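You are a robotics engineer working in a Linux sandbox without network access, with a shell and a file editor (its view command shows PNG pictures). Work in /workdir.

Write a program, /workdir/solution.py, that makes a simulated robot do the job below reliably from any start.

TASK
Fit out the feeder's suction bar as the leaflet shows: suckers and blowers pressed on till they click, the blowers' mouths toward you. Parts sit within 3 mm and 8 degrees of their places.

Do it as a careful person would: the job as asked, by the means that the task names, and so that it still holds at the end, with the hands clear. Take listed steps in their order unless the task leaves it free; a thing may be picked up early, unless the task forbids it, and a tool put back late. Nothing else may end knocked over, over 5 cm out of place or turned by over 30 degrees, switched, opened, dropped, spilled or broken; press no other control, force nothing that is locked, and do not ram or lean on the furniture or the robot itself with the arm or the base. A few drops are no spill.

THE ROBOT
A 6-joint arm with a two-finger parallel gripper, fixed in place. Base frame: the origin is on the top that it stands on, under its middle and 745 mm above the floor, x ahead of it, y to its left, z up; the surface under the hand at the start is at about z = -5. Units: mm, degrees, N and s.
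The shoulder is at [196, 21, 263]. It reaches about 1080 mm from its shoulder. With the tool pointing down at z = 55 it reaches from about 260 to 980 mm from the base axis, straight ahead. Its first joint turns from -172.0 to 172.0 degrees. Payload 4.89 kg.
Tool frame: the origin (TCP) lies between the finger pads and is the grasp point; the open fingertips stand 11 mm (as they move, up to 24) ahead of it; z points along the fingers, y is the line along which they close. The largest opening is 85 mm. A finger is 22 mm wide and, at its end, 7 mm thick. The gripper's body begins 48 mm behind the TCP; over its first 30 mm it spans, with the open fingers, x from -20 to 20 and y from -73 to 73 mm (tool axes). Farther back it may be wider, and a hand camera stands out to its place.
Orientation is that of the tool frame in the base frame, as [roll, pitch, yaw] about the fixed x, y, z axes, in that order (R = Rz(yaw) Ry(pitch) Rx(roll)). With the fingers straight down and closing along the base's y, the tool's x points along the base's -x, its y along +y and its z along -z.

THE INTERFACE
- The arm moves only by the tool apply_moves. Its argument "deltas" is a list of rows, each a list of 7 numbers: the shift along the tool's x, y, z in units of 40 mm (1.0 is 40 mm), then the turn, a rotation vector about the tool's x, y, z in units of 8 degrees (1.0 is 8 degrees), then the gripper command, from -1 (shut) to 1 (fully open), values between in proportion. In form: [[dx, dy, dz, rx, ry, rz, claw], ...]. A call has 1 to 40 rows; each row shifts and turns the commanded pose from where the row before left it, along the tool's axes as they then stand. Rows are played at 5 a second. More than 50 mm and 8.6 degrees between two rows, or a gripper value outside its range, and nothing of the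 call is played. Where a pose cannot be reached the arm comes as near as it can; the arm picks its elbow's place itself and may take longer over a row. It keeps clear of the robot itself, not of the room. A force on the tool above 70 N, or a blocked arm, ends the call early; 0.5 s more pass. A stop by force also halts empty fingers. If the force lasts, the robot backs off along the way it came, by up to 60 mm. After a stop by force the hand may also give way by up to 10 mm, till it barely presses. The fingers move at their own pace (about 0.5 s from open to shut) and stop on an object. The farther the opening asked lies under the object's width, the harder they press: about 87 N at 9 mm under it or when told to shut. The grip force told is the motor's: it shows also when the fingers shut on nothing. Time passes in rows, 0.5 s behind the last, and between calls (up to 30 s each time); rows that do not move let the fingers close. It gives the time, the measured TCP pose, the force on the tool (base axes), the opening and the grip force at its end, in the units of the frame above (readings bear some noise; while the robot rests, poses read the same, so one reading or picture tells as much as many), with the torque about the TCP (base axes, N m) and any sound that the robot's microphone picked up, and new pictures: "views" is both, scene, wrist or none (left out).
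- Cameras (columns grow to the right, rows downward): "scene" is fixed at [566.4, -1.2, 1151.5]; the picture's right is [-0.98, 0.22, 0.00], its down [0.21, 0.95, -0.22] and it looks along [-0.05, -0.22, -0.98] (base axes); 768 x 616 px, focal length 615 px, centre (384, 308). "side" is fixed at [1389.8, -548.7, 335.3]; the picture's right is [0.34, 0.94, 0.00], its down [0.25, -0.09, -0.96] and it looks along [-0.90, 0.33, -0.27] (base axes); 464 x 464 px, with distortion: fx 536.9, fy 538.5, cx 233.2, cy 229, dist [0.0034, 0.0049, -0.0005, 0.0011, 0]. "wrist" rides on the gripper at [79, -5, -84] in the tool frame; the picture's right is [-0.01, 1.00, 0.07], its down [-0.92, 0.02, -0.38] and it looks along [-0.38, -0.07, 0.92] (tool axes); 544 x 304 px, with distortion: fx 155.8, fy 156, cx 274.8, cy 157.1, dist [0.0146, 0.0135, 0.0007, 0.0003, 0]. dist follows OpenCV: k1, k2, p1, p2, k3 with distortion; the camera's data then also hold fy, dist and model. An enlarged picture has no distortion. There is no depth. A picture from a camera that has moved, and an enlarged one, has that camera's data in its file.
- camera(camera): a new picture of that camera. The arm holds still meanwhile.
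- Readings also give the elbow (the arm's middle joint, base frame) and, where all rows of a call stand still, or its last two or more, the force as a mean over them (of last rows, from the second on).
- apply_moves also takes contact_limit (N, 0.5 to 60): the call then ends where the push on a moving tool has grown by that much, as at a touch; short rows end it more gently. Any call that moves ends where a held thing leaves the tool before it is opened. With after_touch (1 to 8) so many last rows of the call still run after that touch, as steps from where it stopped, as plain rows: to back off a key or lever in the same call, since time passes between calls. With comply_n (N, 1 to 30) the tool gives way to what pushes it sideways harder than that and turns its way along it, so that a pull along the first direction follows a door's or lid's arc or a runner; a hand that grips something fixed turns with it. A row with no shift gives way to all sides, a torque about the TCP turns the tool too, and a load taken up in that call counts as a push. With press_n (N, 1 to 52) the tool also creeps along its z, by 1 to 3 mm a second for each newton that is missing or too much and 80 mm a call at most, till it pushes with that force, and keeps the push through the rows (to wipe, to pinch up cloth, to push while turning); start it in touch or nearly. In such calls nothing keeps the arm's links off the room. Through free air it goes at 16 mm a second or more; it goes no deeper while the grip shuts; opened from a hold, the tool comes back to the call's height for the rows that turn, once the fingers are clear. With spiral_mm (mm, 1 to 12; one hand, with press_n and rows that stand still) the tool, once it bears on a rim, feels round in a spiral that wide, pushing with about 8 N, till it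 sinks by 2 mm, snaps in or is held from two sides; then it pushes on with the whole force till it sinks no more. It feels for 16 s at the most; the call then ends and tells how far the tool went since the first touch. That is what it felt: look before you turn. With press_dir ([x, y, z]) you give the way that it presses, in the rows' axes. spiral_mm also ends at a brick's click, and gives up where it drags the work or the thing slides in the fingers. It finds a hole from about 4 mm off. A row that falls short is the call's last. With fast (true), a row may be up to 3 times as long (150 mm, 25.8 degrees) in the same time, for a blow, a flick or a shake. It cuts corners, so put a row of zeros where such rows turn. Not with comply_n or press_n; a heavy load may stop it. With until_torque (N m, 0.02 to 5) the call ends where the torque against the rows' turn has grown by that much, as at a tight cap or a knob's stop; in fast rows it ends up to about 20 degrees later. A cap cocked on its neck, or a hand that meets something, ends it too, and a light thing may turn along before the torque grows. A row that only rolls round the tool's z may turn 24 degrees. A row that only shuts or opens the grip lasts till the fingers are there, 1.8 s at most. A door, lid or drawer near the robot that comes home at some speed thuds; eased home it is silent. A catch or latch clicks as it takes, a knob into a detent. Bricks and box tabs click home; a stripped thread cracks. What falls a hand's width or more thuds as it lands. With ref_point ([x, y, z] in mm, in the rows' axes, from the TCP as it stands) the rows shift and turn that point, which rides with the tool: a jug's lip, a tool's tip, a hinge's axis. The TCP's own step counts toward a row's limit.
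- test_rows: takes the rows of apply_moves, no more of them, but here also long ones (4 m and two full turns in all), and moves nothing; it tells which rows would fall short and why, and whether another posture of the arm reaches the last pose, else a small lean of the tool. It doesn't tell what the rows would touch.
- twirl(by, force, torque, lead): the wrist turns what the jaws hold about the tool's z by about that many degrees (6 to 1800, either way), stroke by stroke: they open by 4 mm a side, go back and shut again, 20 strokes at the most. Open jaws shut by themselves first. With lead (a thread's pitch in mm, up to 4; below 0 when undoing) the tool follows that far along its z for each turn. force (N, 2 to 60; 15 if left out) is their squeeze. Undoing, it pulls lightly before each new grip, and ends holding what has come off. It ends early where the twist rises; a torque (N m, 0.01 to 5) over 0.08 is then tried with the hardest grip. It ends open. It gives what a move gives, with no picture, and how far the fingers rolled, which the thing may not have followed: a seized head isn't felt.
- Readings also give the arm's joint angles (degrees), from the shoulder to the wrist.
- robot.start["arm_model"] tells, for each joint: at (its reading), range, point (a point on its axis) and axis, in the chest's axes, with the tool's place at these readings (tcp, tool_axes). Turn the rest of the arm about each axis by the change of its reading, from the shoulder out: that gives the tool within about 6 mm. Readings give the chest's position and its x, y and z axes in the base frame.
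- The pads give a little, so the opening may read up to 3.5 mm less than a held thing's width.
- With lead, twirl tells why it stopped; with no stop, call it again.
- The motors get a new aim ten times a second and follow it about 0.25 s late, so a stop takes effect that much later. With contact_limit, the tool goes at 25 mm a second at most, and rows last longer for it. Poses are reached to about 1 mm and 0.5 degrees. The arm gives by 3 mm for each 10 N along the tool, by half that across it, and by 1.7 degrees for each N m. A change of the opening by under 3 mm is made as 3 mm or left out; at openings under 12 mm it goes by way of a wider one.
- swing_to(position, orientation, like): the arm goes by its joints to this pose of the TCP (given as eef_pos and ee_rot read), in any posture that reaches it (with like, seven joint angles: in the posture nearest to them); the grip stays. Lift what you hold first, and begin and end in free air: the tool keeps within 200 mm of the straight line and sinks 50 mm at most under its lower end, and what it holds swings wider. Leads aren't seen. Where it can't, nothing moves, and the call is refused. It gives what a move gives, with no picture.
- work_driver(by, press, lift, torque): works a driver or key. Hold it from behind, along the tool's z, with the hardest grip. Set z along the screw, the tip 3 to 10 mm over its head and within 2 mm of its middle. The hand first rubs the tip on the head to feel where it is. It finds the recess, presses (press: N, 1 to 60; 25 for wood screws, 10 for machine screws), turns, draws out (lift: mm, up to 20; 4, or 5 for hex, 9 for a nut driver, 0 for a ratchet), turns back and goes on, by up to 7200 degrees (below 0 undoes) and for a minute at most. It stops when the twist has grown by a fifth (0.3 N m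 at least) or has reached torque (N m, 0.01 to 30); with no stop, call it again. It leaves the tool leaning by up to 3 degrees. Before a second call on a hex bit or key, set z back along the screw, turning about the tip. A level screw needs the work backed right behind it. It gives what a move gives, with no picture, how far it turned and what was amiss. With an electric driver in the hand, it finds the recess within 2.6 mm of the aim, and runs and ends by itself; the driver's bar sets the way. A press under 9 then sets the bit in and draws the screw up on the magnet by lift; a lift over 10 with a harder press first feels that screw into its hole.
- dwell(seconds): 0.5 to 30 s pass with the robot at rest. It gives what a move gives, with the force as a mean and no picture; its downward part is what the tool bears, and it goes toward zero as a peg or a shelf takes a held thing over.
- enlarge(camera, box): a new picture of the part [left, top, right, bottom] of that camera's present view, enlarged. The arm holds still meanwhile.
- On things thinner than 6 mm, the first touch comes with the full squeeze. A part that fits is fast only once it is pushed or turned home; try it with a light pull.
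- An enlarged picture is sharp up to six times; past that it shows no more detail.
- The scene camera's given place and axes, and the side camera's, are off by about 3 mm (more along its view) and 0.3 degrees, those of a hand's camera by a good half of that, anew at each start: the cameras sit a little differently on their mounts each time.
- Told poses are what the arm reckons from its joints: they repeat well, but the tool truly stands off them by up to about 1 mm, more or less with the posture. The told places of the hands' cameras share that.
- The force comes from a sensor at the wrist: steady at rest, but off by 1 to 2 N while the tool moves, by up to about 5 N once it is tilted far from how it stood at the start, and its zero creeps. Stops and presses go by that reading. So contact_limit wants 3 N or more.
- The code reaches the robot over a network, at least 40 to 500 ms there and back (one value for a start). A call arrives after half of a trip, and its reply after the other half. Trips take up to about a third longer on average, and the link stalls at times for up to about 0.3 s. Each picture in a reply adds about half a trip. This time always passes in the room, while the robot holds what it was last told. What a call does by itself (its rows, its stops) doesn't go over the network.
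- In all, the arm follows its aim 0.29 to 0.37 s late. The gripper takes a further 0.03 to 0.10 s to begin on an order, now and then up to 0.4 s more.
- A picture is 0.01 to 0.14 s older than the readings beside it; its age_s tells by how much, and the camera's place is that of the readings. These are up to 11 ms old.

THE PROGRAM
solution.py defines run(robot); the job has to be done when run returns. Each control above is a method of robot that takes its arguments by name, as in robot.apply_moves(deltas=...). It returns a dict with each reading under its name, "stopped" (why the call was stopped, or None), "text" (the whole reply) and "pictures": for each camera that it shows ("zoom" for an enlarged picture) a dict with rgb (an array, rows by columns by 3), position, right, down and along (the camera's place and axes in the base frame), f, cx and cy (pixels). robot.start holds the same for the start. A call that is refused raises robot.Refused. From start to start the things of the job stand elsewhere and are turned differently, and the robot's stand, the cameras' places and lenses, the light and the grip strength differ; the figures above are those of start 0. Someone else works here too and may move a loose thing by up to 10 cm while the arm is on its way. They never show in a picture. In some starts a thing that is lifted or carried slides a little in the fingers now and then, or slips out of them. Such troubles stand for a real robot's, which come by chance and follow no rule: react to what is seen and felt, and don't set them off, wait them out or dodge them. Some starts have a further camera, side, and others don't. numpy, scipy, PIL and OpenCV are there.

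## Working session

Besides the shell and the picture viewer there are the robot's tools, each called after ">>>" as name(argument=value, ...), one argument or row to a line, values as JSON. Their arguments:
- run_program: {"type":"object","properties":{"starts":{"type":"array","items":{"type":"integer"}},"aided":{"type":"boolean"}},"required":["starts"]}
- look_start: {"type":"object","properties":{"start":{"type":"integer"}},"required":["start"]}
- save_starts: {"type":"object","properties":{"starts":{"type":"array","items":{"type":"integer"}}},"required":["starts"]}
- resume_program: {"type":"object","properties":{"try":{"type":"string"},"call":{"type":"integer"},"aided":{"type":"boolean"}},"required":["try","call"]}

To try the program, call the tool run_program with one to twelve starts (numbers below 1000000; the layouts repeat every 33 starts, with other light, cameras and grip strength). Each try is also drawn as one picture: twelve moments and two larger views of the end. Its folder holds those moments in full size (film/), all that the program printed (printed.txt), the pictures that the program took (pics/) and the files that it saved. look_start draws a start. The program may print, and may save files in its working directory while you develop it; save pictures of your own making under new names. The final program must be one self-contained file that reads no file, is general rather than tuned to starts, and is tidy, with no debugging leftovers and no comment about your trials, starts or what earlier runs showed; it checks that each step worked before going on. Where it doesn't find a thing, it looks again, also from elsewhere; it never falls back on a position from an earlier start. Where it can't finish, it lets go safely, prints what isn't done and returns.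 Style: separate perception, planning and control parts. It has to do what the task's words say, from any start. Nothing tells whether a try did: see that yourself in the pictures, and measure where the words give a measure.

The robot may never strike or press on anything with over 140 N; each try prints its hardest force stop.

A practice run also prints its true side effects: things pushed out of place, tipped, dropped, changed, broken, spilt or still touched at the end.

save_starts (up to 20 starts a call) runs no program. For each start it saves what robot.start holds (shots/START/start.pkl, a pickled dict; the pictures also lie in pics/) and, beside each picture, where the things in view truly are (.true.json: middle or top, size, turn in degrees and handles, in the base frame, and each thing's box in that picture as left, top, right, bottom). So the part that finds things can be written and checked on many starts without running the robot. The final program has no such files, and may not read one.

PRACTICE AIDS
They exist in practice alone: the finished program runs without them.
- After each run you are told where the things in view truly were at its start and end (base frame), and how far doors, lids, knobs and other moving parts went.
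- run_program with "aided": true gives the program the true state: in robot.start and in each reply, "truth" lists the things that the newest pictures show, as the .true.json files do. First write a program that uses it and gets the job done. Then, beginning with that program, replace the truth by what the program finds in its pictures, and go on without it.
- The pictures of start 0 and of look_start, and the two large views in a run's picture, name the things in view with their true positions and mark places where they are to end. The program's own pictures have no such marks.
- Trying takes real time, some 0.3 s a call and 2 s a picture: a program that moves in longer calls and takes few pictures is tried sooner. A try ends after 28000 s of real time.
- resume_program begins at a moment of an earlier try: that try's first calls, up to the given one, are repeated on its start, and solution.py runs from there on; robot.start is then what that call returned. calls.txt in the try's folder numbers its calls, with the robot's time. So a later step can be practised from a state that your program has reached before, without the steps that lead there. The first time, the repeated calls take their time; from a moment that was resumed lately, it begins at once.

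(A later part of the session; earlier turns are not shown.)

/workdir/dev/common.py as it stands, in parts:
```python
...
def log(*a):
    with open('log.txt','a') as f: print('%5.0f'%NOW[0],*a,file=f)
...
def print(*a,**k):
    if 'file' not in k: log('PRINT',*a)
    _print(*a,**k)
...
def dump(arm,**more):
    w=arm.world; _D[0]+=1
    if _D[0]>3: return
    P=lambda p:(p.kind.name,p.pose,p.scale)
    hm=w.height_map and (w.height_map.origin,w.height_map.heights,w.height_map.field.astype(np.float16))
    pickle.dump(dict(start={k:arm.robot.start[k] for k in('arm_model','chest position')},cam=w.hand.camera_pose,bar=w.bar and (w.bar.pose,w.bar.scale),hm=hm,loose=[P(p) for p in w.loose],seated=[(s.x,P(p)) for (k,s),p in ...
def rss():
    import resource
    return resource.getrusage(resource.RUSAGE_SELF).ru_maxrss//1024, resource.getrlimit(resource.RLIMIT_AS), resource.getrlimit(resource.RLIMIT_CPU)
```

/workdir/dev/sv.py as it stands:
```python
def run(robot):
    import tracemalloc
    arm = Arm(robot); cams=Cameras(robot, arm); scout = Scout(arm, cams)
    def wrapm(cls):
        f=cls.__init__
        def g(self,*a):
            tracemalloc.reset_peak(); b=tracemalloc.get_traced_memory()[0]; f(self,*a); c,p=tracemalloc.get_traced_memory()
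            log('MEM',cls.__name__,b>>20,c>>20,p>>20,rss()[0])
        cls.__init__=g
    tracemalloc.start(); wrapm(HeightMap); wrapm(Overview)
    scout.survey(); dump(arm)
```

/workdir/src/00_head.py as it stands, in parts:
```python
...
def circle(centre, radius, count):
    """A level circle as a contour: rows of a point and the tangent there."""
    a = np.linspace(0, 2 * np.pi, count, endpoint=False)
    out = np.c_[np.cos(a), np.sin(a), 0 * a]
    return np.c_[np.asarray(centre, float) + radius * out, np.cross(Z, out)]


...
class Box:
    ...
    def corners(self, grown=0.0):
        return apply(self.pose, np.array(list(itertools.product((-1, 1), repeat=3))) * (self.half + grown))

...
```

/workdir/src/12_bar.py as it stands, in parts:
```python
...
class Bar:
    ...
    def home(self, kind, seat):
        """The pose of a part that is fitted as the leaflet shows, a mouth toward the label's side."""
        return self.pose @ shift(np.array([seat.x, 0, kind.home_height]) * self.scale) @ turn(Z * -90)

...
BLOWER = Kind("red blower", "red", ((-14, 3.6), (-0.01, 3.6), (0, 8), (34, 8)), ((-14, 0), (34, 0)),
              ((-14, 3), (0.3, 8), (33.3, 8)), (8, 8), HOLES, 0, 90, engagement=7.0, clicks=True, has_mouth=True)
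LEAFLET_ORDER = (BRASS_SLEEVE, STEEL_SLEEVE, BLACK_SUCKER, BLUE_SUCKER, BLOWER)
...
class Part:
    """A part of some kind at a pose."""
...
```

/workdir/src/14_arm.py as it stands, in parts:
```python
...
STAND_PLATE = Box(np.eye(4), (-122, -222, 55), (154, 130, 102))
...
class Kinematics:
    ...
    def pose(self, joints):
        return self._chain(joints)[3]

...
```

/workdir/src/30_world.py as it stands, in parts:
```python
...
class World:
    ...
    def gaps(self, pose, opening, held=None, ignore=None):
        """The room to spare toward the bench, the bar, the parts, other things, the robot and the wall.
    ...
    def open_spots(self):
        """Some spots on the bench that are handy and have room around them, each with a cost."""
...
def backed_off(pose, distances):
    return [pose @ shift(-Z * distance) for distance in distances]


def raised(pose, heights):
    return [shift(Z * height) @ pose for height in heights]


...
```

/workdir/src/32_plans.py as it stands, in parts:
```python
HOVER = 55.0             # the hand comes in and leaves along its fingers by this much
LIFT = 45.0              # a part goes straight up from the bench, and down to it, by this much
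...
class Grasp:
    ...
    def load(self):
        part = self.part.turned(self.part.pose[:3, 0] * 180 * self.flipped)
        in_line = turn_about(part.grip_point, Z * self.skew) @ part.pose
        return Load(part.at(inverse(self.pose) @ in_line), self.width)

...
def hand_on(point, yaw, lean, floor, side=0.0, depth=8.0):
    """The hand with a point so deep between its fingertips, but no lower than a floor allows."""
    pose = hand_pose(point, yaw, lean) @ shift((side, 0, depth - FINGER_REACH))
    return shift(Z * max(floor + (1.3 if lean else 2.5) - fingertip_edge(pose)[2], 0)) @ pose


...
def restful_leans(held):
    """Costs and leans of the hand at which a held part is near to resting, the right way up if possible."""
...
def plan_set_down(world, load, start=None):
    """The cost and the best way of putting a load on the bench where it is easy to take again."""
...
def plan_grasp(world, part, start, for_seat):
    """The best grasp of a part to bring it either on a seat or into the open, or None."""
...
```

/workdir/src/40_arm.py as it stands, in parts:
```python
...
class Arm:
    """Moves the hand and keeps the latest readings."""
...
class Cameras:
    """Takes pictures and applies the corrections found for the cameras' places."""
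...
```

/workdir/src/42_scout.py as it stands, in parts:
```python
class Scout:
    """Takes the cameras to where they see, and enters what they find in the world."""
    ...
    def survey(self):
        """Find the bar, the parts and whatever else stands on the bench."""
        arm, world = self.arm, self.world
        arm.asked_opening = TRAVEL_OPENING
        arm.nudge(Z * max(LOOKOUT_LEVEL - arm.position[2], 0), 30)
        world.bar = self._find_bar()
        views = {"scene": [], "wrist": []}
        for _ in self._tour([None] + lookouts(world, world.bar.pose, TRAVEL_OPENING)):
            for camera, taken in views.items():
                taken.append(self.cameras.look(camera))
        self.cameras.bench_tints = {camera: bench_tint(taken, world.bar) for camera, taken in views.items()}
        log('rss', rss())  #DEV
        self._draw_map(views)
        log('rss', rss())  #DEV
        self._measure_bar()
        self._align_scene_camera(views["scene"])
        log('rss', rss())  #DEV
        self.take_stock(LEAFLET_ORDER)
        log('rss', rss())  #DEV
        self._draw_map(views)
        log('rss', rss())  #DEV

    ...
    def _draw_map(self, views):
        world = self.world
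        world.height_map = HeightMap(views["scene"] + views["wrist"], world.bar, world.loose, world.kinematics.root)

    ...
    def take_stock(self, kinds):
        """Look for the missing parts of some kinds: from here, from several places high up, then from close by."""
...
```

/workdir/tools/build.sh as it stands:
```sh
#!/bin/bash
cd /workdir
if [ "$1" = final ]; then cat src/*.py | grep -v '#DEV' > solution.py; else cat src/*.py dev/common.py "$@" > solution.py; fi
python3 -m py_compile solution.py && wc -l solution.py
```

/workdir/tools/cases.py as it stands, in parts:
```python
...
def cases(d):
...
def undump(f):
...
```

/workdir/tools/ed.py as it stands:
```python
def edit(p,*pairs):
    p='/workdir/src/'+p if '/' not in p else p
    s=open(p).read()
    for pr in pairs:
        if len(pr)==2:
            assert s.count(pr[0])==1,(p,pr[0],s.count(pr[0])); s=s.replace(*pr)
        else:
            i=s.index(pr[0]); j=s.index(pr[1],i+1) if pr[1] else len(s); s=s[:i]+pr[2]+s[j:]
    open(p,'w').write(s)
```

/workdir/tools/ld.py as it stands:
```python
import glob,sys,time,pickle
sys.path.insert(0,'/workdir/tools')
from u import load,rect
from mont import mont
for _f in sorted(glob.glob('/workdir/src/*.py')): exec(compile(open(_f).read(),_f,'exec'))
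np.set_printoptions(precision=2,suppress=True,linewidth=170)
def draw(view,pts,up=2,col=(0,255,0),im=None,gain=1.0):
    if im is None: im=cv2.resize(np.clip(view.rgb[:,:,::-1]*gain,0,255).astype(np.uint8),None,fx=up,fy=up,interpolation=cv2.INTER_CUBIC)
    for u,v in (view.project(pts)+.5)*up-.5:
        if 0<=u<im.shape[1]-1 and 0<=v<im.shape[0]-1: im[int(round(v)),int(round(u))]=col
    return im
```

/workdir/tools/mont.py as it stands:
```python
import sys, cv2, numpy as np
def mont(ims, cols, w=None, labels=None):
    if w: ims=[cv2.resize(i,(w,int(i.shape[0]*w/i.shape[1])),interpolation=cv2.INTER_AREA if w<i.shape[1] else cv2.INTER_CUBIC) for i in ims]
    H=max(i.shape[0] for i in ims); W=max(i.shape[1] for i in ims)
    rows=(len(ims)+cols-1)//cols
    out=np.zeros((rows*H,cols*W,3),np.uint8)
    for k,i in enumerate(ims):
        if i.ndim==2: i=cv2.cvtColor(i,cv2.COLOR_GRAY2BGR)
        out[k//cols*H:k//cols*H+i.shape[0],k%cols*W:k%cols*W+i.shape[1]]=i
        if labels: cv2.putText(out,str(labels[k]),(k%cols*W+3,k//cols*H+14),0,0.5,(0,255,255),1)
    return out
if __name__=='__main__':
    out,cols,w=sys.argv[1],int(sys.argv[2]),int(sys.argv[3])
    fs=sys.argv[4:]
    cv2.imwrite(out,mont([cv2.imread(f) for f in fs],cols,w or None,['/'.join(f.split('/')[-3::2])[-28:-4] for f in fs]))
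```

>>> run_program(
  starts=[5,7,13,16,17,18,19],
  aided=true,
)

```text
start 5: the program ran to its end; ended at 705 s after 520 calls; force stops 0; side effects: none; picture: runs/033_start5/film.png
truly, at the start (base frame, mm): long brass sleeve middle [106.0, -372.0, 5.0], turned 165.0 degrees; short steel sleeve middle [634.0, -462.0, 0.0], turned 75.0 degrees; long brass sleeve middle [755.0, -490.0, 5.0], turned -169.0 degrees; short steel sleeve middle [402.0, -274.0, 0.0], turned 51.0 degrees; big black sucker middle [222.0, -307.0, 3.0], turned 175.0 degrees; small blue sucker middle [571.0, -616.0, 3.0], turned -133.0 degrees; red blower middle [678.0, -221.0, 1.0], turned -29.0 degrees; big black sucker middle [385.0, -180.0, 3.0], turned -82.0 degrees; small blue sucker middle [481.0, -462.0, 3.0], turned 173.0 degrees; red blower middle [604.0, -438.0, 1.0], turned 141.0 degrees; leaflet middle [443.0, 5.0, 116.0], turned -9.0 degrees; drilled block middle [814.0, -280.0, 1.0], turned -47.0 degrees; feeder spares pack middle [950.0, -84.0, 21.0], turned 15.0 degrees
truly, at the end (base frame, mm): long brass sleeve middle [326.0, -308.0, 51.0], turned -150.0 degrees; short steel sleeve middle [471.0, -341.0, 46.0], turned 76.0 degrees; long brass sleeve middle [568.0, -361.0, 51.0], turned -170.0 degrees; short steel sleeve middle [423.0, -330.0, 46.0], turned 52.0 degrees; big black sucker middle [568.0, -362.0, 75.0], turned -156.0 degrees; small blue sucker middle [422.0, -330.0, 65.0], turned -147.0 degrees; red blower middle [518.0, -359.0, 48.0], turned -13.0 degrees; big black sucker middle [325.0, -308.0, 75.0], turned -97.0 degrees; small blue sucker middle [471.0, -340.0, 65.0], turned 173.0 degrees; red blower middle [372.0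, -327.0, 48.0], turned -16.0 degrees; drilled block middle [814.0, -280.0, 1.0], turned -47.0 degrees
the suction bar is fitted out

start 7: the program ran to its end; ended at 660 s after 472 calls; force stops 0; side effects: none; picture: runs/033_start7/film.png
truly, at the start (base frame, mm): long brass sleeve middle [537.0, -517.0, 9.0], turned -167.0 degrees; short steel sleeve middle [590.0, -456.0, 5.0], turned 2.0 degrees; long brass sleeve middle [452.0, -575.0, 9.0], turned -16.0 degrees; short steel sleeve middle [252.0, -171.0, 5.0], turned 69.0 degrees; big black sucker middle [351.0, -154.0, 7.0], turned -104.0 degrees; small blue sucker middle [343.0, -250.0, 7.0], turned 99.0 degrees; red blower middle [347.0, -444.0, 6.0], turned 38.0 degrees; big black sucker middle [169.0, -41.0, 7.0], turned -59.0 degrees; small blue sucker middle [547.0, -403.0, 7.0], turned 74.0 degrees; red blower middle [497.0, -351.0, 6.0], turned 171.0 degrees; leaflet middle [731.0, -315.0, 121.0], turned -56.0 degrees
truly, at the end (base frame, mm): long brass sleeve middle [433.0, -491.0, 52.0], turned -152.0 degrees; short steel sleeve middle [386.0, -410.0, 48.0], turned -14.0 degrees; long brass sleeve middle [316.0, -288.0, 52.0], turned -46.0 degrees; short steel sleeve middle [362.0, -370.0, 48.0], turned 71.0 degrees; big black sucker middle [315.0, -288.0, 75.0], turned -119.0 degrees; small blue sucker middle [362.0, -370.0, 66.0], turned 116.0 degrees; red blower middle [332.0, -333.0, 51.0], turned -60.0 degrees; big black sucker middle [433.0, -491.0, 75.0], turned -90.0 degrees; small blue sucker middle [386.0, -410.0, 66.0], turned 58.0 degrees; red blower middle [403.0, -455.0, 50.0], turned -60.0 degrees; leaflet middle [731.0, -315.0, 121.0],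 turned -56.0 degrees; drilled block middle [648.0, -574.0, 6.0], turned -38.0 degrees
the suction bar is fitted out

start 13: the program ran to its end; ended at 759 s after 468 calls; force stops 0; side effects: none; picture: runs/033_start13/film.png
truly, at the start (base frame, mm): long brass sleeve middle [281.0, -412.0, 7.0], turned 76.0 degrees; short steel sleeve middle [40.0, -532.0, 3.0], turned 12.0 degrees; long brass sleeve middle [466.0, -395.0, 7.0], turned -102.0 degrees; short steel sleeve middle [43.0, -452.0, 3.0], turned -95.0 degrees; big black sucker middle [538.0, -730.0, 6.0], turned 91.0 degrees; small blue sucker middle [164.0, -470.0, 6.0], turned 30.0 degrees; red blower middle [132.0, -353.0, 4.0], turned -83.0 degrees; big black sucker middle [349.0, -599.0, 6.0], turned -84.0 degrees; small blue sucker middle [213.0, -552.0, 6.0], turned 110.0 degrees; red blower middle [-118.0, -407.0, 4.0], turned 31.0 degrees
truly, at the end (base frame, mm): 
the suction bar is fitted out

start 16: the program ran to its end; ended at 854 s after 571 calls; force stops 0; side effects: none; picture: runs/033_start16/film.png
truly, at the start (base frame, mm): long brass sleeve middle [323.0, 103.0, 7.0], turned -136.0 degrees; short steel sleeve middle [208.0, 681.0, 2.0], turned 76.0 degrees; long brass sleeve middle [161.0, 774.0, 7.0], turned -30.0 degrees; short steel sleeve middle [28.0, 496.0, 2.0], turned -166.0 degrees; big black sucker middle [376.0, 269.0, 5.0], turned -116.0 degrees; small blue sucker middle [-17.0, 514.0, 5.0], turned 3.0 degrees; red blower middle [83.0, 542.0, 3.0], turned -98.0 degrees; big black sucker middle [400.0, 446.0, 5.0], turned 117.0 degrees; small blue sucker middle [-8.0, 690.0, 5.0], turned 176.0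 degrees; red blower middle [156.0, 284.0, 3.0], turned -45.0 degrees; leaflet middle [-178.0, 415.0, 129.0], turned 93.0 degrees
truly, at the end (base frame, mm): long brass sleeve middle [176.0, 365.0, 51.0], turned -76.0 degrees; short steel sleeve middle [163.0, 459.0, 46.0], turned 77.0 degrees; long brass sleeve middle [145.0, 600.0, 51.0], turned -44.0 degrees; short steel sleeve middle [157.0, 506.0, 46.0], turned 175.0 degrees; big black sucker middle [145.0, 600.0, 74.0], turned -78.0 degrees; small blue sucker middle [163.0, 459.0, 64.0], turned -25.0 degrees; red blower middle [177.0, 413.0, 48.0], turned 96.0 degrees; big black sucker middle [175.0, 365.0, 74.0], turned 134.0 degrees; small blue sucker middle [157.0, 506.0, 64.0], turned -51.0 degrees; red blower middle [159.0, 555.0, 48.0], turned 98.0 degrees; drilled block middle [-4.0, 800.0, 14.0], turned 57.0 degrees; leaflet middle [-178.0, 415.0, 129.0], turned 93.0 degrees
small blue sucker: stopped in row 13: the held thing left the tool; the commanded pose is now the measured one
a small blue sucker slipped out of the fingers
the suction bar is fitted out

start 17: the program ran to its end; ended at 580 s after 388 calls; force stops 0; side effects: none; picture: runs/033_start17/film.png
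truly, at the start (base frame, mm): long brass sleeve middle [570.0, -200.0, 11.0], turned -97.0 degrees; short steel sleeve middle [556.0, -454.0, 6.0], turned -5.0 degrees; long brass sleeve middle [352.0, -317.0, 11.0], turned -54.0 degrees; short steel sleeve middle [315.0, -100.0, 6.0], turned 160.0 degrees; big black sucker middle [498.0, -335.0, 9.0], turned -106.0 degrees; small blue sucker middle [728.0, -262.0, 9.0], turned 4.0 degrees; red blower middle [214.0, -287.0, 7.0], turned -67.0 degrees; big black sucker middle [253.0, -99.0, 9.0], turned 165.0 degrees; small blue sucker middle [479.0, -221.0, 9.0], turned 55.0 degrees; red blower middle [543.0, -154.0, 7.0], turned -93.0 degrees; drilled block middle [173.0, -397.0, 7.0], turned 170.0 degrees; leaflet middle [421.0, -609.0, 130.0], turned -178.0 degrees; feeder spares pack middle [8.0, -528.0, 27.0], turned -143.0 degrees
truly, at the end (base frame, mm): long brass sleeve middle [626.0, -278.0, 54.0], turned -81.0 degrees; short steel sleeve middle [532.0, -273.0, 49.0], turned 10.0 degrees; long brass sleeve middle [393.0, -264.0, 54.0], turned -84.0 degrees; short steel sleeve middle [486.0, -270.0, 49.0], turned 161.0 degrees; big black sucker middle [393.0, -265.0, 77.0], turned -105.0 degrees; small blue sucker middle [533.0, -273.0, 67.0], turned -12.0 degrees; red blower middle [440.0, -260.0, 52.0], turned 177.0 degrees; big black sucker middle [626.0, -278.0, 77.0], turned -164.0 degrees; small blue sucker middle [486.0, -270.0, 67.0], turned 100.0 degrees; red blower middle [581.0, -268.0, 52.0], turned 174.0 degrees; leaflet middle [421.0, -609.0, 130.0], turned -178.0 degrees; drilled block middle [173.0, -397.0, 7.0], turned 170.0 degrees; vacuum flask middle [869.0, -389.0, 131.0],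 turned -35.0 degrees
the suction bar is fitted out

start 18: the program ran to its end; ended at 952 s after 508 calls; force stops 1, the hardest at 72 N; side effects: none; picture: runs/033_start18/film.png
truly, at the start (base frame, mm): long brass sleeve middle [407.0, -292.0, 3.0], turned 26.0 degrees; short steel sleeve middle [552.0, 349.0, -2.0], turned 162.0 degrees; long brass sleeve middle [615.0, 29.0, 3.0], turned 126.0 degrees; short steel sleeve middle [328.0, 95.0, -2.0], turned -81.0 degrees; big black sucker middle [548.0, 172.0, 1.0], turned -75.0 degrees; small blue sucker middle [251.0, -218.0, 1.0], turned 122.0 degrees; red blower middle [474.0, 112.0, -1.0], turned -66.0 degrees; big black sucker middle [914.0, 292.0, 1.0], turned -15.0 degrees; small blue sucker middle [712.0, 202.0, 1.0], turned 111.0 degrees; red blower middle [355.0, 18.0, -1.0], turned 12.0 degrees; leaflet middle [680.0, -181.0, 115.0], turned -131.0 degrees; drilled block middle [350.0, -248.0, 9.0], turned -133.0 degrees
truly, at the end (base frame, mm): long brass sleeve middle [461.0, -2.0, 45.0], turned 86.0 degrees; short steel sleeve middle [580.0, 71.0, 41.0], turned 133.0 degrees; long brass sleeve middle [659.0, 119.0, 45.0], turned 126.0 degrees; short steel sleeve middle [540.0, 47.0, 41.0], turned -82.0 degrees; big black sucker middle [659.0, 119.0, 68.0], turned -77.0 degrees; small blue sucker middle [540.0, 46.0, 59.0], turned -171.0 degrees; red blower middle [496.0, 29.0, 43.0], turned -148.0 degrees; big black sucker middle [460.0, -2.0, 68.0], turned -75.0 degrees; small blue sucker middle [580.0, 71.0, 59.0], turned 95.0 degrees; red blower middle [615.0, 101.0, 43.0], turned -148.0 degrees; leaflet middle [680.0, -181.0, 115.0], turned -131.0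 degrees; drilled block middle [350.0, -248.0, 9.0], turned -133.0 degrees
small blue sucker: the fingers did not get hold of it
small blue sucker: it is not where it was seen
the suction bar is fitted out

start 19: the program ran to its end; ended at 1724 s after 710 calls; force stops 0; side effects: none; picture: runs/033_start19/film.png
truly, at the start (base frame, mm): long brass sleeve middle [549.0, -99.0, 9.0], turned 84.0 degrees; short steel sleeve middle [373.0, -255.0, 4.0], turned -103.0 degrees; long brass sleeve middle [857.0, -107.0, 9.0], turned -133.0 degrees; short steel sleeve middle [291.0, -54.0, 4.0], turned 11.0 degrees; big black sucker middle [981.0, -126.0, 7.0], turned 34.0 degrees; small blue sucker middle [500.0, -4.0, 7.0], turned -136.0 degrees; red blower middle [555.0, -254.0, 5.0], turned 0.0 degrees; big black sucker middle [775.0, -58.0, 7.0], turned -119.0 degrees; small blue sucker middle [265.0, -213.0, 7.0], turned -101.0 degrees; red blower middle [489.0, -135.0, 5.0], turned -142.0 degrees; leaflet middle [654.0, -486.0, 138.0], turned -175.0 degrees; drilled block middle [255.0, -309.0, 15.0], turned -173.0 degrees; feeder spares pack middle [105.0, -578.0, 24.0], turned -176.0 degrees
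truly, at the end (base frame, mm): long brass sleeve middle [419.0, -190.0, 54.0], turned 39.0 degrees; short steel sleeve middle [517.0, -178.0, 49.0], turned -88.0 degrees; long brass sleeve middle [664.0, -162.0, 54.0], turned -162.0 degrees; short steel sleeve middle [566.0, -173.0, 49.0], turned 11.0 degrees; big black sucker middle [420.0, -190.0, 78.0], turned 18.0 degrees; small blue sucker middle [566.0, -173.0, 68.0], turned -152.0 degrees; red blower middle [555.0, -254.0, 5.0], turned 0.0 degrees; big black sucker middle [664.0, -162.0, 78.0], turned -134.0 degrees; small blue sucker middle [517.0, -179.0, 68.0], turned -70.0 degrees; red blower middle [531.0, -31.0, 19.0], turned -45.0 degrees; fountain additive bottle middle [697.0, 85.0, 147.0], turned -166.0 degrees; spray bottle middle [790.0, -241.0, 131.0], turned 65.0 degrees
stopping: gave up on the red blowers
not done: a red blower is not put on; a red blower is not put on
```

```bash
cd /workdir; grep -h END runs/033_*/log.txt; grep -v "   fit\|held kept\|held slid" runs/033_start19/log.txt | awk '/fetch red/{f=1} f' | head -40; grep -v "   fit\|held kept\|held slid" runs/033_start13/log.txt | awk '/fetch red/{n++} n>1' | cut -c1-170
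```

```text
  759 END clicks 6 rss (257, (-1, -1), (-1, -1))
  854 END clicks 6 rss (239, (-1, -1), (-1, -1))
  580 END clicks 6 rss (244, (-1, -1), (-1, -1))
  952 END clicks 6 rss (239, (-1, -1), (-1, -1))
 1724 END clicks 4 rss (239, (-1, -1), (-1, -1))
  705 END clicks 6 rss (242, (-1, -1), (-1, -1))
  660 END clicks 6 rss (291, (-1, -1), (-1, -1))
  441 fetch red [ 486.7 -144.9    3.7] tilt 90 yaw -59 lean -37 w 16
  453    hover [ 487.  -144.7    3.7] moved [0.3 0.2 0. ] merit 0.77 ERR [-0.   0.5 -0.4] tilt 90/90 yaw 37/-142.0
  465    grip 15.5 of 15.7, 17 N [ 0.4  0.3 -0.2]
  466 deliver BENCH yaw -37 lean 52 descent 45.0
  478    hover [452.3 -11.1  12.5] moved [-0.6 -0.1 -0.3] merit 0.73 ERR [0.2 0.1 0.4] tilt 180/180 yaw 52/-38.0
  478 fetch red [452.3 -11.1  12.5] tilt 180 yaw -30 lean 40 w 16
  507    hover [452.8 -11.2  12.5] moved [ 0.5 -0.2  0. ] merit 0.66 ERR [0.6 0.  0.4] tilt 180/180 yaw 53/-38.0
  516    grip 15.5 of 15.7, 16 N [ 0.4 -0.1  1.8]
  517 deliver BENCH yaw -37 lean 40 descent 45.0
  525    hover [525.8 -37.3  12.5] moved [-0.5 -0.2  0.3] merit 0.67 ERR [ 0.3 -0.6  0.4] tilt 180/180 yaw 46/-44.0
  525 fetch red [525.8 -37.3  12.5] tilt 180 yaw -35 lean 46 w 16
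  556    hover [525.7 -37.2  12.5] moved [-0.1  0.  -0. ] merit 0.67 ERR [ 0.2 -0.6  0.4] tilt 180/180 yaw 46/-44.0
  566    grip 15.5 of 15.7, 17 N [ 0.7 -0.   1.2]
  568 deliver BENCH yaw -37 lean 46 descent 45.0
  576    hover [526.4 -35.9  12.5] moved [-0.3  0.  -0. ] merit 0.67 ERR [-0.1 -0.3  0.4] tilt 180/180 yaw 45/-45.0
  576 fetch red [526.4 -35.9  12.5] tilt 180 yaw -36 lean 46 w 16
  607    hover [526.4 -35.9  12.5] moved [ 0.1 -0.   0. ] merit 0.67 ERR [-0.  -0.4  0.4] tilt 180/180 yaw 45/-45.0
  620    grip 15.5 of 15.7, 16 N [ 0.9 -1.   1.8]
  621 deliver BENCH yaw -37 lean 46 descent 45.0
  629    hover [524.7 -35.9  12.5] moved [-0.7 -0.7  0.2] merit 0.68 ERR [ 0.1 -0.3  0.4] tilt 180/180 yaw 46/-44.0
  629 fetch red [524.7 -35.9  12.5] tilt 180 yaw -36 lean 46 w 16
  660    hover [524.9 -35.8  12.5] moved [0.2 0.2 0. ] merit 0.67 ERR [ 0.3 -0.1  0.4] tilt 180/180 yaw 46/-44.0
  672    grip 15.5 of 15.7, 17 N [ 0.7 -0.6  1.3]
  674 deliver BENCH yaw -37 lean 46 descent 45.0
  682    hover [525.6 -37.5  12.5] moved [-0.5 -0.2 -0.2] merit 0.68 ERR [0.1 0.1 0.4] tilt 180/180 yaw 45/-45.0
  682 fetch red [525.6 -37.5  12.5] tilt 180 yaw -36 lean 46 w 16
  713    hover [525.7 -37.5  12.5] moved [ 0.1 -0.   0. ] merit 0.67 ERR [0.3 0.1 0.4] tilt 180/180 yaw 45/-45.0
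  721    grip 15.5 of 15.7, 16 N [ 1.3 -0.4  1.6]
  722 deliver BENCH yaw -37 lean 46 descent 45.0
  730    hover [525.8 -37.   12.5] moved [-0.1 -0.6 -0.4] merit 0.67 ERR [ 0.3 -0.5  0.4] tilt 180/180 yaw 45/-45.0
  730 fetch red [525.8 -37.   12.5] tilt 180 yaw -36 lean 46 w 16
  762    hover [525.6 -37.   12.5] moved [-0.1  0.  -0. ] merit 0.70 ERR [ 0.2 -0.5  0.4] tilt 180/180 yaw 45/-45.0
  769    grip 15.5 of 15.7, 17 N [ 1.  -0.   1.8]
  770 deliver BENCH yaw -37 lean 46 descent 45.0
  778    hover [526.7 -37.7  12.5] moved [-0.4 -0.4 -0.7] merit 0.66 ERR [ 0.2 -0.1  0.4] tilt 180/180 yaw 46/-44.0
  778 fetch red [526.7 -37.7  12.5] tilt 180 yaw -36 lean 46 w 16
  810    hover [526.9 -37.8  12.5] moved [ 0.1 -0.1  0. ] merit 0.68 ERR [ 0.3 -0.2  0.4] tilt 180/180 yaw 46/-44.0
  822    grip 15.5 of 15.7, 16 N [0.3 0.5 1.2]
  823 deliver BENCH yaw -37 lean 46 descent 45.0
  831    hover [525.7 -36.3  12.5] moved [-0.1  0.1  0.1] merit 0.66 ERR [0.3 0.2 0.4] tilt 180/180 yaw 45/-45.0
  598 fetch red [-113.7 -398.6    2.4] tilt 90 yaw 16 lean 40 w 15
  604    hover [-114.4 -397.8    2.4] moved [-0.8  0.8  0. ] merit 0.58 
  617    grip 16.0 of 14.8, 52 N [ 1.2 -0.6  2.2]
  619 deliver BENCH yaw -50 lean 40 descent 45.0
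  632    hover [ 403.8 -388.7    2.4] moved [ 2.1  5.3 -0.4] merit 0.60 ERR [ 0.4  0.3 -0.7] tilt 90/90 yaw 170/-10.0
  632 fetch red [ 403.8 -388.7    2.4] tilt 90 yaw 120 lean 58 w 31
  643    hover [ 403.3 -388.8    2.4] moved [-0.5 -0.2  0. ] merit 0.73 ERR [-0.1 -0.  -0.7] tilt 90/90 yaw 170/-10.0
  656    grip 30.8 of 30.6, 45 N [-0.3 -1.5  1.3]
  658 deliver 75 yaw -165 lean -32 descent 38.0
  672    load 
  672    aim: bar [ 0.1 -0.3  0. ] hand [-0.5  1.1  0. ] [ 1.2 -0.   1.9]
  682    pushed 7, -0.5 over floor
  686    dab [0. 0. 0.] touch 4.9 now 7.4 side [-0.3  0.8]
  686    load 
  686    depth 7.2 side [-0.2  0.4] F [ 0.3 -0.6  1. ] grip 30.8 73
  690    seated: height 5.5 angle 159.1 
  690 twist 159 yaw -69 lean 0
  711    twisted, grip 14.8 [0.  2.3 0.8] None
  715    seated: height 5.2 angle -2.3 
  715 press yaw 90 lean 0
  739    !! ['heard: snap'] 
  739    jab 19
  739    pressed: borne False felt height 2.5 side [-0.1  0.3]
  742    seated: height -0.8 angle -1.5 
  745 review black height -0.2 angle 0.0 ERR [ 0.   0.2 -1.2] tilt 0/0
  748 review black height 0.5 angle 0.0 
  751 review blue height 0.4 angle -0.0 
  753 review blue height 0.6 angle -0.0 
  755 review red height -0.1 angle 1.5 
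  757 review red height 0.3 angle -2.2 
  759 END clicks 6 rss (257, (-1, -1), (-1, -1))
  759 PRINT the suction bar is fitted out
```

```bash
cd /workdir; ls runs/033_start19/*.pkl; python3 tools/mont.py /tmp/m.png 2 700 $(ls runs/033_start19/film/* | sed -n '1p;12p')
```

```text
runs/033_start19/cases.pkl
```

View /tmp/m.png

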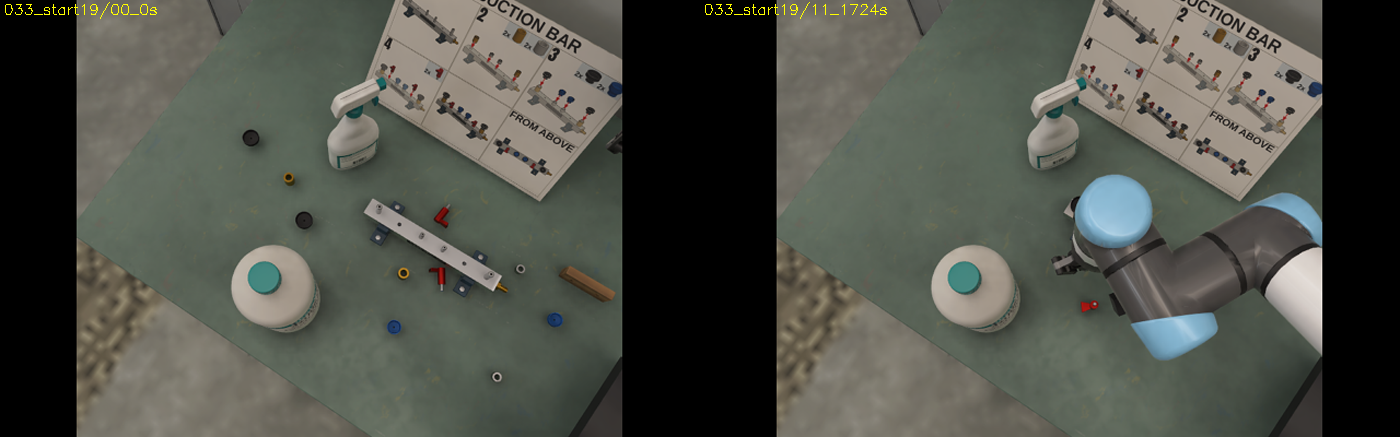

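```bash
cd /workdir; cat dev/sv.py; python3 - <<'E'
exec(open('/workdir/tools/ed.py').read())
s=open('src/42_scout.py').read().replace("        log('rss', rss())  #DEV\n","")
s=s.replace('''        self.take_stock(LEAFLET_ORDER)
        self._draw_map(views)
''','''        self.take_stock(LEAFLET_ORDER)
        self._draw_map(views)
        dump(arm)  #DEV
''')
open('src/42_scout.py','w').write(s)
open('dev/sv.py','w').write('''def run(robot):
    arm = Arm(robot)
    Scout(arm, Cameras(robot, arm)).survey()
    print(len(arm.world.loose))
''')
E
tools/build.sh dev/sv.py; ls runs/*/dump*.pkl
```

```text
def run(robot):
    import tracemalloc
    arm = Arm(robot); cams=Cameras(robot, arm); scout = Scout(arm, cams)
    def wrapm(cls):
        f=cls.__init__
        def g(self,*a):
            tracemalloc.reset_peak(); b=tracemalloc.get_traced_memory()[0]; f(self,*a); c,p=tracemalloc.get_traced_memory()
            log('MEM',cls.__name__,b>>20,c>>20,p>>20,rss()[0])
        cls.__init__=g
    tracemalloc.start(); wrapm(HeightMap); wrapm(Overview)
    scout.survey(); dump(arm)
2333 solution.py
runs/013_start1/dump1.pkl
runs/013_start1/dump2.pkl
runs/013_start1/dump3.pkl
runs/014_start35/dump1.pkl
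runs/014_start35/dump2.pkl
runs/014_start35/dump3.pkl
runs/031_start13/dump1.pkl
```

>>> run_program(
  starts=[19,18,16],
  aided=true,
)

```text
start 19: the program ran to its end; ended at 65 s after 51 calls; force stops 0; side effects: none; picture: runs/034_start19/film.png
truly, at the start (base frame, mm): long brass sleeve middle [549.0, -99.0, 9.0], turned 84.0 degrees; short steel sleeve middle [373.0, -255.0, 4.0], turned -103.0 degrees; long brass sleeve middle [857.0, -107.0, 9.0], turned -133.0 degrees; short steel sleeve middle [291.0, -54.0, 4.0], turned 11.0 degrees; big black sucker middle [981.0, -126.0, 7.0], turned 34.0 degrees; small blue sucker middle [500.0, -4.0, 7.0], turned -136.0 degrees; red blower middle [555.0, -254.0, 5.0], turned 0.0 degrees; big black sucker middle [775.0, -58.0, 7.0], turned -119.0 degrees; small blue sucker middle [265.0, -213.0, 7.0], turned -101.0 degrees; red blower middle [489.0, -135.0, 5.0], turned -142.0 degrees; leaflet middle [654.0, -486.0, 138.0], turned -175.0 degrees; drilled block middle [255.0, -309.0, 15.0], turned -173.0 degrees; feeder spares pack middle [105.0, -578.0, 24.0], turned -176.0 degrees
truly, at the end (base frame, mm): long brass sleeve middle [549.0, -99.0, 9.0], turned 84.0 degrees; short steel sleeve middle [373.0, -255.0, 4.0], turned -103.0 degrees; long brass sleeve middle [857.0, -107.0, 9.0], turned -133.0 degrees; short steel sleeve middle [291.0, -54.0, 4.0], turned 11.0 degrees; big black sucker middle [981.0, -126.0, 7.0], turned 34.0 degrees; small blue sucker middle [500.0, -4.0, 7.0], turned -136.0 degrees; red blower middle [555.0, -254.0, 5.0], turned 0.0 degrees; big black sucker middle [775.0, -58.0, 7.0], turned -119.0 degrees; small blue sucker middle [265.0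, -213.0, 7.0], turned -101.0 degrees; red blower middle [489.0, -135.0, 5.0], turned -142.0 degrees; drilled block middle [255.0, -309.0, 15.0], turned -173.0 degrees
10

start 18: the program ran to its end; ended at 86 s after 49 calls; force stops 0; side effects: none; picture: runs/034_start18/film.png
truly, at the start (base frame, mm): long brass sleeve middle [407.0, -292.0, 3.0], turned 26.0 degrees; short steel sleeve middle [552.0, 349.0, -2.0], turned 162.0 degrees; long brass sleeve middle [615.0, 29.0, 3.0], turned 126.0 degrees; short steel sleeve middle [328.0, 95.0, -2.0], turned -81.0 degrees; big black sucker middle [548.0, 172.0, 1.0], turned -75.0 degrees; small blue sucker middle [251.0, -218.0, 1.0], turned 122.0 degrees; red blower middle [474.0, 112.0, -1.0], turned -66.0 degrees; big black sucker middle [914.0, 292.0, 1.0], turned -15.0 degrees; small blue sucker middle [712.0, 202.0, 1.0], turned 111.0 degrees; red blower middle [355.0, 18.0, -1.0], turned 12.0 degrees; leaflet middle [680.0, -181.0, 115.0], turned -131.0 degrees; drilled block middle [350.0, -248.0, 9.0], turned -133.0 degrees
truly, at the end (base frame, mm): long brass sleeve middle [407.0, -292.0, 3.0], turned 26.0 degrees; short steel sleeve middle [552.0, 349.0, -2.0], turned 162.0 degrees; long brass sleeve middle [615.0, 29.0, 3.0], turned 126.0 degrees; short steel sleeve middle [328.0, 95.0, -2.0], turned -81.0 degrees; big black sucker middle [548.0, 172.0, 1.0], turned -75.0 degrees; small blue sucker middle [251.0, -218.0, 1.0], turned 122.0 degrees; red blower middle [474.0, 112.0, -1.0], turned -66.0 degrees; big black sucker middle [914.0, 292.0, 1.0], turned -15.0 degrees; small blue sucker middle [712.0, 202.0, 1.0], turned 111.0 degrees; red blower middle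 [355.0, 18.0, -1.0], turned 12.0 degrees; drilled block middle [350.0, -248.0, 9.0], turned -133.0 degrees
10

start 16: the program ran to its end; ended at 59 s after 42 calls; force stops 0; side effects: none; picture: runs/034_start16/film.png
truly, at the start (base frame, mm): long brass sleeve middle [323.0, 103.0, 7.0], turned -136.0 degrees; short steel sleeve middle [208.0, 681.0, 2.0], turned 76.0 degrees; long brass sleeve middle [161.0, 774.0, 7.0], turned -30.0 degrees; short steel sleeve middle [28.0, 496.0, 2.0], turned -166.0 degrees; big black sucker middle [376.0, 269.0, 5.0], turned -116.0 degrees; small blue sucker middle [-17.0, 514.0, 5.0], turned 3.0 degrees; red blower middle [83.0, 542.0, 3.0], turned -98.0 degrees; big black sucker middle [400.0, 446.0, 5.0], turned 117.0 degrees; small blue sucker middle [-8.0, 690.0, 5.0], turned 176.0 degrees; red blower middle [156.0, 284.0, 3.0], turned -45.0 degrees; leaflet middle [-178.0, 415.0, 129.0], turned 93.0 degrees
truly, at the end (base frame, mm): long brass sleeve middle [323.0, 103.0, 7.0], turned -136.0 degrees; short steel sleeve middle [208.0, 681.0, 2.0], turned 76.0 degrees; long brass sleeve middle [161.0, 774.0, 7.0], turned -30.0 degrees; short steel sleeve middle [28.0, 496.0, 2.0], turned -166.0 degrees; big black sucker middle [376.0, 269.0, 5.0], turned -116.0 degrees; small blue sucker middle [-17.0, 514.0, 5.0], turned 3.0 degrees; red blower middle [83.0, 542.0, 3.0], turned -98.0 degrees; big black sucker middle [400.0, 446.0, 5.0], turned 117.0 degrees; small blue sucker middle [-8.0, 690.0, 5.0], turned 176.0 degrees; red blower middle [156.0, 284.0, 3.0], turned -45.0 degrees; leaflet middle [-178.0, 415.0, 129.0], turned 93.0 degrees; drilled block middle [-4.0, 800.0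, 14.0], turned 57.0 degrees
10
```

```bash
cd /workdir; export OMP_NUM_THREADS=1; cat >> tools/cases.py <<'E'
def seat_upto(w,kind):
    for k in LEAFLET_ORDER:
        if k is kind: break
        w.loose=[p for p in w.loose if p.kind is not k]
        for s in k.seats: w.seated[k,s]=Part(k,w.bar.home(k,s),w.bar.scale)
def draw_world(w,f,spots=()):
    h=w.height_map; im=cv2.applyColorMap(np.uint8(h.heights/330*255),cv2.COLORMAP_VIRIDIS); im=cv2.resize(im,None,fx=4,fy=4,interpolation=0)
    P=lambda p:tuple(int(v) for v in ((p-h.origin)[1::-1]/10*4+2))
    for b in w.bar.boxes: cv2.polylines(im,[cv2.convexHull(np.array([P(c) for c in b.corners()]))],True,(255,255,255))
    cv2.polylines(im,[cv2.convexHull(np.array([P(c) for c in STAND_PLATE.corners()]))],True,(0,0,0))
    for p in w.loose: cv2.circle(im,P(p.middle),4,(0,0,255),-1)
    for c,s in spots: cv2.putText(im,'%d'%c,P(s),0,0.3,(0,255,255))
    cv2.imwrite(f,im)
E
cat > /tmp/t9.py <<'E'
exec(open('tools/ld.py').read()); exec(open('tools/cases.py').read())
w,D=undump('runs/034_start19/dump1.pkl'); seat_upto(w,BLOWER)
draw_world(w,'/tmp/m.png',w.open_spots())
p=min(w.loose,key=lambda p:np.linalg.norm(p.middle-(487,-144,0)))
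g=plan_grasp(w,p,D['pose'],False); print(g.pose[:3,2],g.pose[:3,0],g.width,list(restful_leans(g.load.part)),plan_set_down(w,g.load)[0])
for c,spot in w.open_spots():
    row=[]
    for yaw in range(0,360,30):
        retake = hand_on(spot+Z*8, yaw, 58, w.bar.bench_level)
        G=np.min([w.gaps(q,40) for q in backed_off(retake, (0, HOVER + 25)) + raised(retake, [LIFT])],0)
        row.append('%5s'%('ok' if G.min()>=0 else 'bBPTRW'[G.argmin()]+'%d'%G.min()))
    print(spot[:2].round(),*row)
    row=[]
    for yaw in range(0,360,30):
        retake = hand_on(spot+Z*8, yaw, -37, w.bar.bench_level)
        G=np.min([w.gaps(q,24) for q in backed_off(retake, (0, HOVER ))],0)
        row.append('%5s'%('ok' if G.min()>=0 else 'bBPTRW'[G.argmin()]+'%d'%G.min()))
    print('        -37',*row)
E
python3 /tmp/t9.py
```

```text
[ 0.37 -0.47 -0.8 ] [-0.49  0.63 -0.6 ] 15.701984688801973 [(np.float64(91.9999999999998), -36), (np.float64(181.9999999999998), 52)] 186.536145736367
[561. -33.] b-100 b-100  P-21  P-36  P-31   P-7  T-10  T-87  T-51  T-46  T-66   b-2
        -37    T0  T-62  T-50    ok    ok    ok    ok    ok  B-13  P-33  P-21 b-100
[487.  -6.] b-100 b-100  P-15  P-15  P-15    ok  T-18  T-81   R-9  T-86  T-94 b-100
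        -37   T-7  T-60    ok   T-8   T-1 b-100 b-100 b-100   P-7   P-7   P-9 b-100
[514.  67.] b-100 b-100    ok    ok    ok  T-17  T-85  T-55  T-24 T-126 T-158  T-62
        -37 b-100  T-33  T-11  T-59  T-74   T-9 b-100 b-100    ok    ok    ok   T-8
[777. -78.]  P-35  P-45  P-11  T-86 b-100 b-100 b-100 b-100  T-31  T-91  T-92  T-23
        -37 b-100    ok  T-42  T-91  T-75  T-14    ok  P-27    ok  T-45   T-4 b-100
[440.  94.] b-100 b-100 b-100    ok    ok    ok  T-95  T-59  T-73 T-171 T-173  T-68
        -37 b-100    ok  T-53  T-96  T-92 b-100 b-100 b-100 b-100    ok    ok    ok
[ 292. -451.]  T-51 T-100  T-98 W-139 W-115  T-84  T-89   T-9   P-2  R-48 b-100  R-52
        -37  T-42    ok    ok   T-1    ok    ok    ok  T-71  T-46 b-100  T-40  T-53
[541. 141.] b-100 b-100    ok    ok  T-16  T-73  T-73  T-79  T-49 T-157 T-183 T-135
        -37 b-100  T-45  T-37  T-85 T-107  T-73    ok    ok    ok    ok  T-15  T-75
[ 304. -556.]  T-79 T-158 W-184 W-176 W-158 W-119 T-148  T-77   T-4  R-11  R-42  T-22
        -37  T-73  T-37    ok    ok    ok  T-23  T-79  T-84  W-99 b-100 W-123  W-57
[414.  21.] b-100 b-100 b-100  P-14   P-8    ok  T-39  T-24  T-48 T-151 T-129 b-100
        -37   T-3    ok   T-4  T-55 b-100 b-100 b-100 b-100 b-100   P-3    ok b-100
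[703. 265.] b-100    b0  T-39 T-100  T-69 b-100 b-100 b-100 b-100 T-155 T-179 T-190
        -37 b-100  T-43  T-22  T-78 T-109 T-124  T-65    ok  T-30  T-80  T-76  T-31
[ 184. -429.]  T-94  T-96 T-163 T-110 T-103  T-32  T-46    ok  R-54 b-100 b-100  R-75
        -37    ok    ok    ok b-100 b-100  R-80  T-49  T-53 T-101 b-100  T-45    ok
[602. 219.] b-100    ok    ok  T-26  T-89  T-62  T-56  T-58  T-66 T-167 T-198 T-181
        -37 b-100  T-38  T-43 T-101 T-126 T-120  T-47    ok    ok  T-25  T-89  T-54
```

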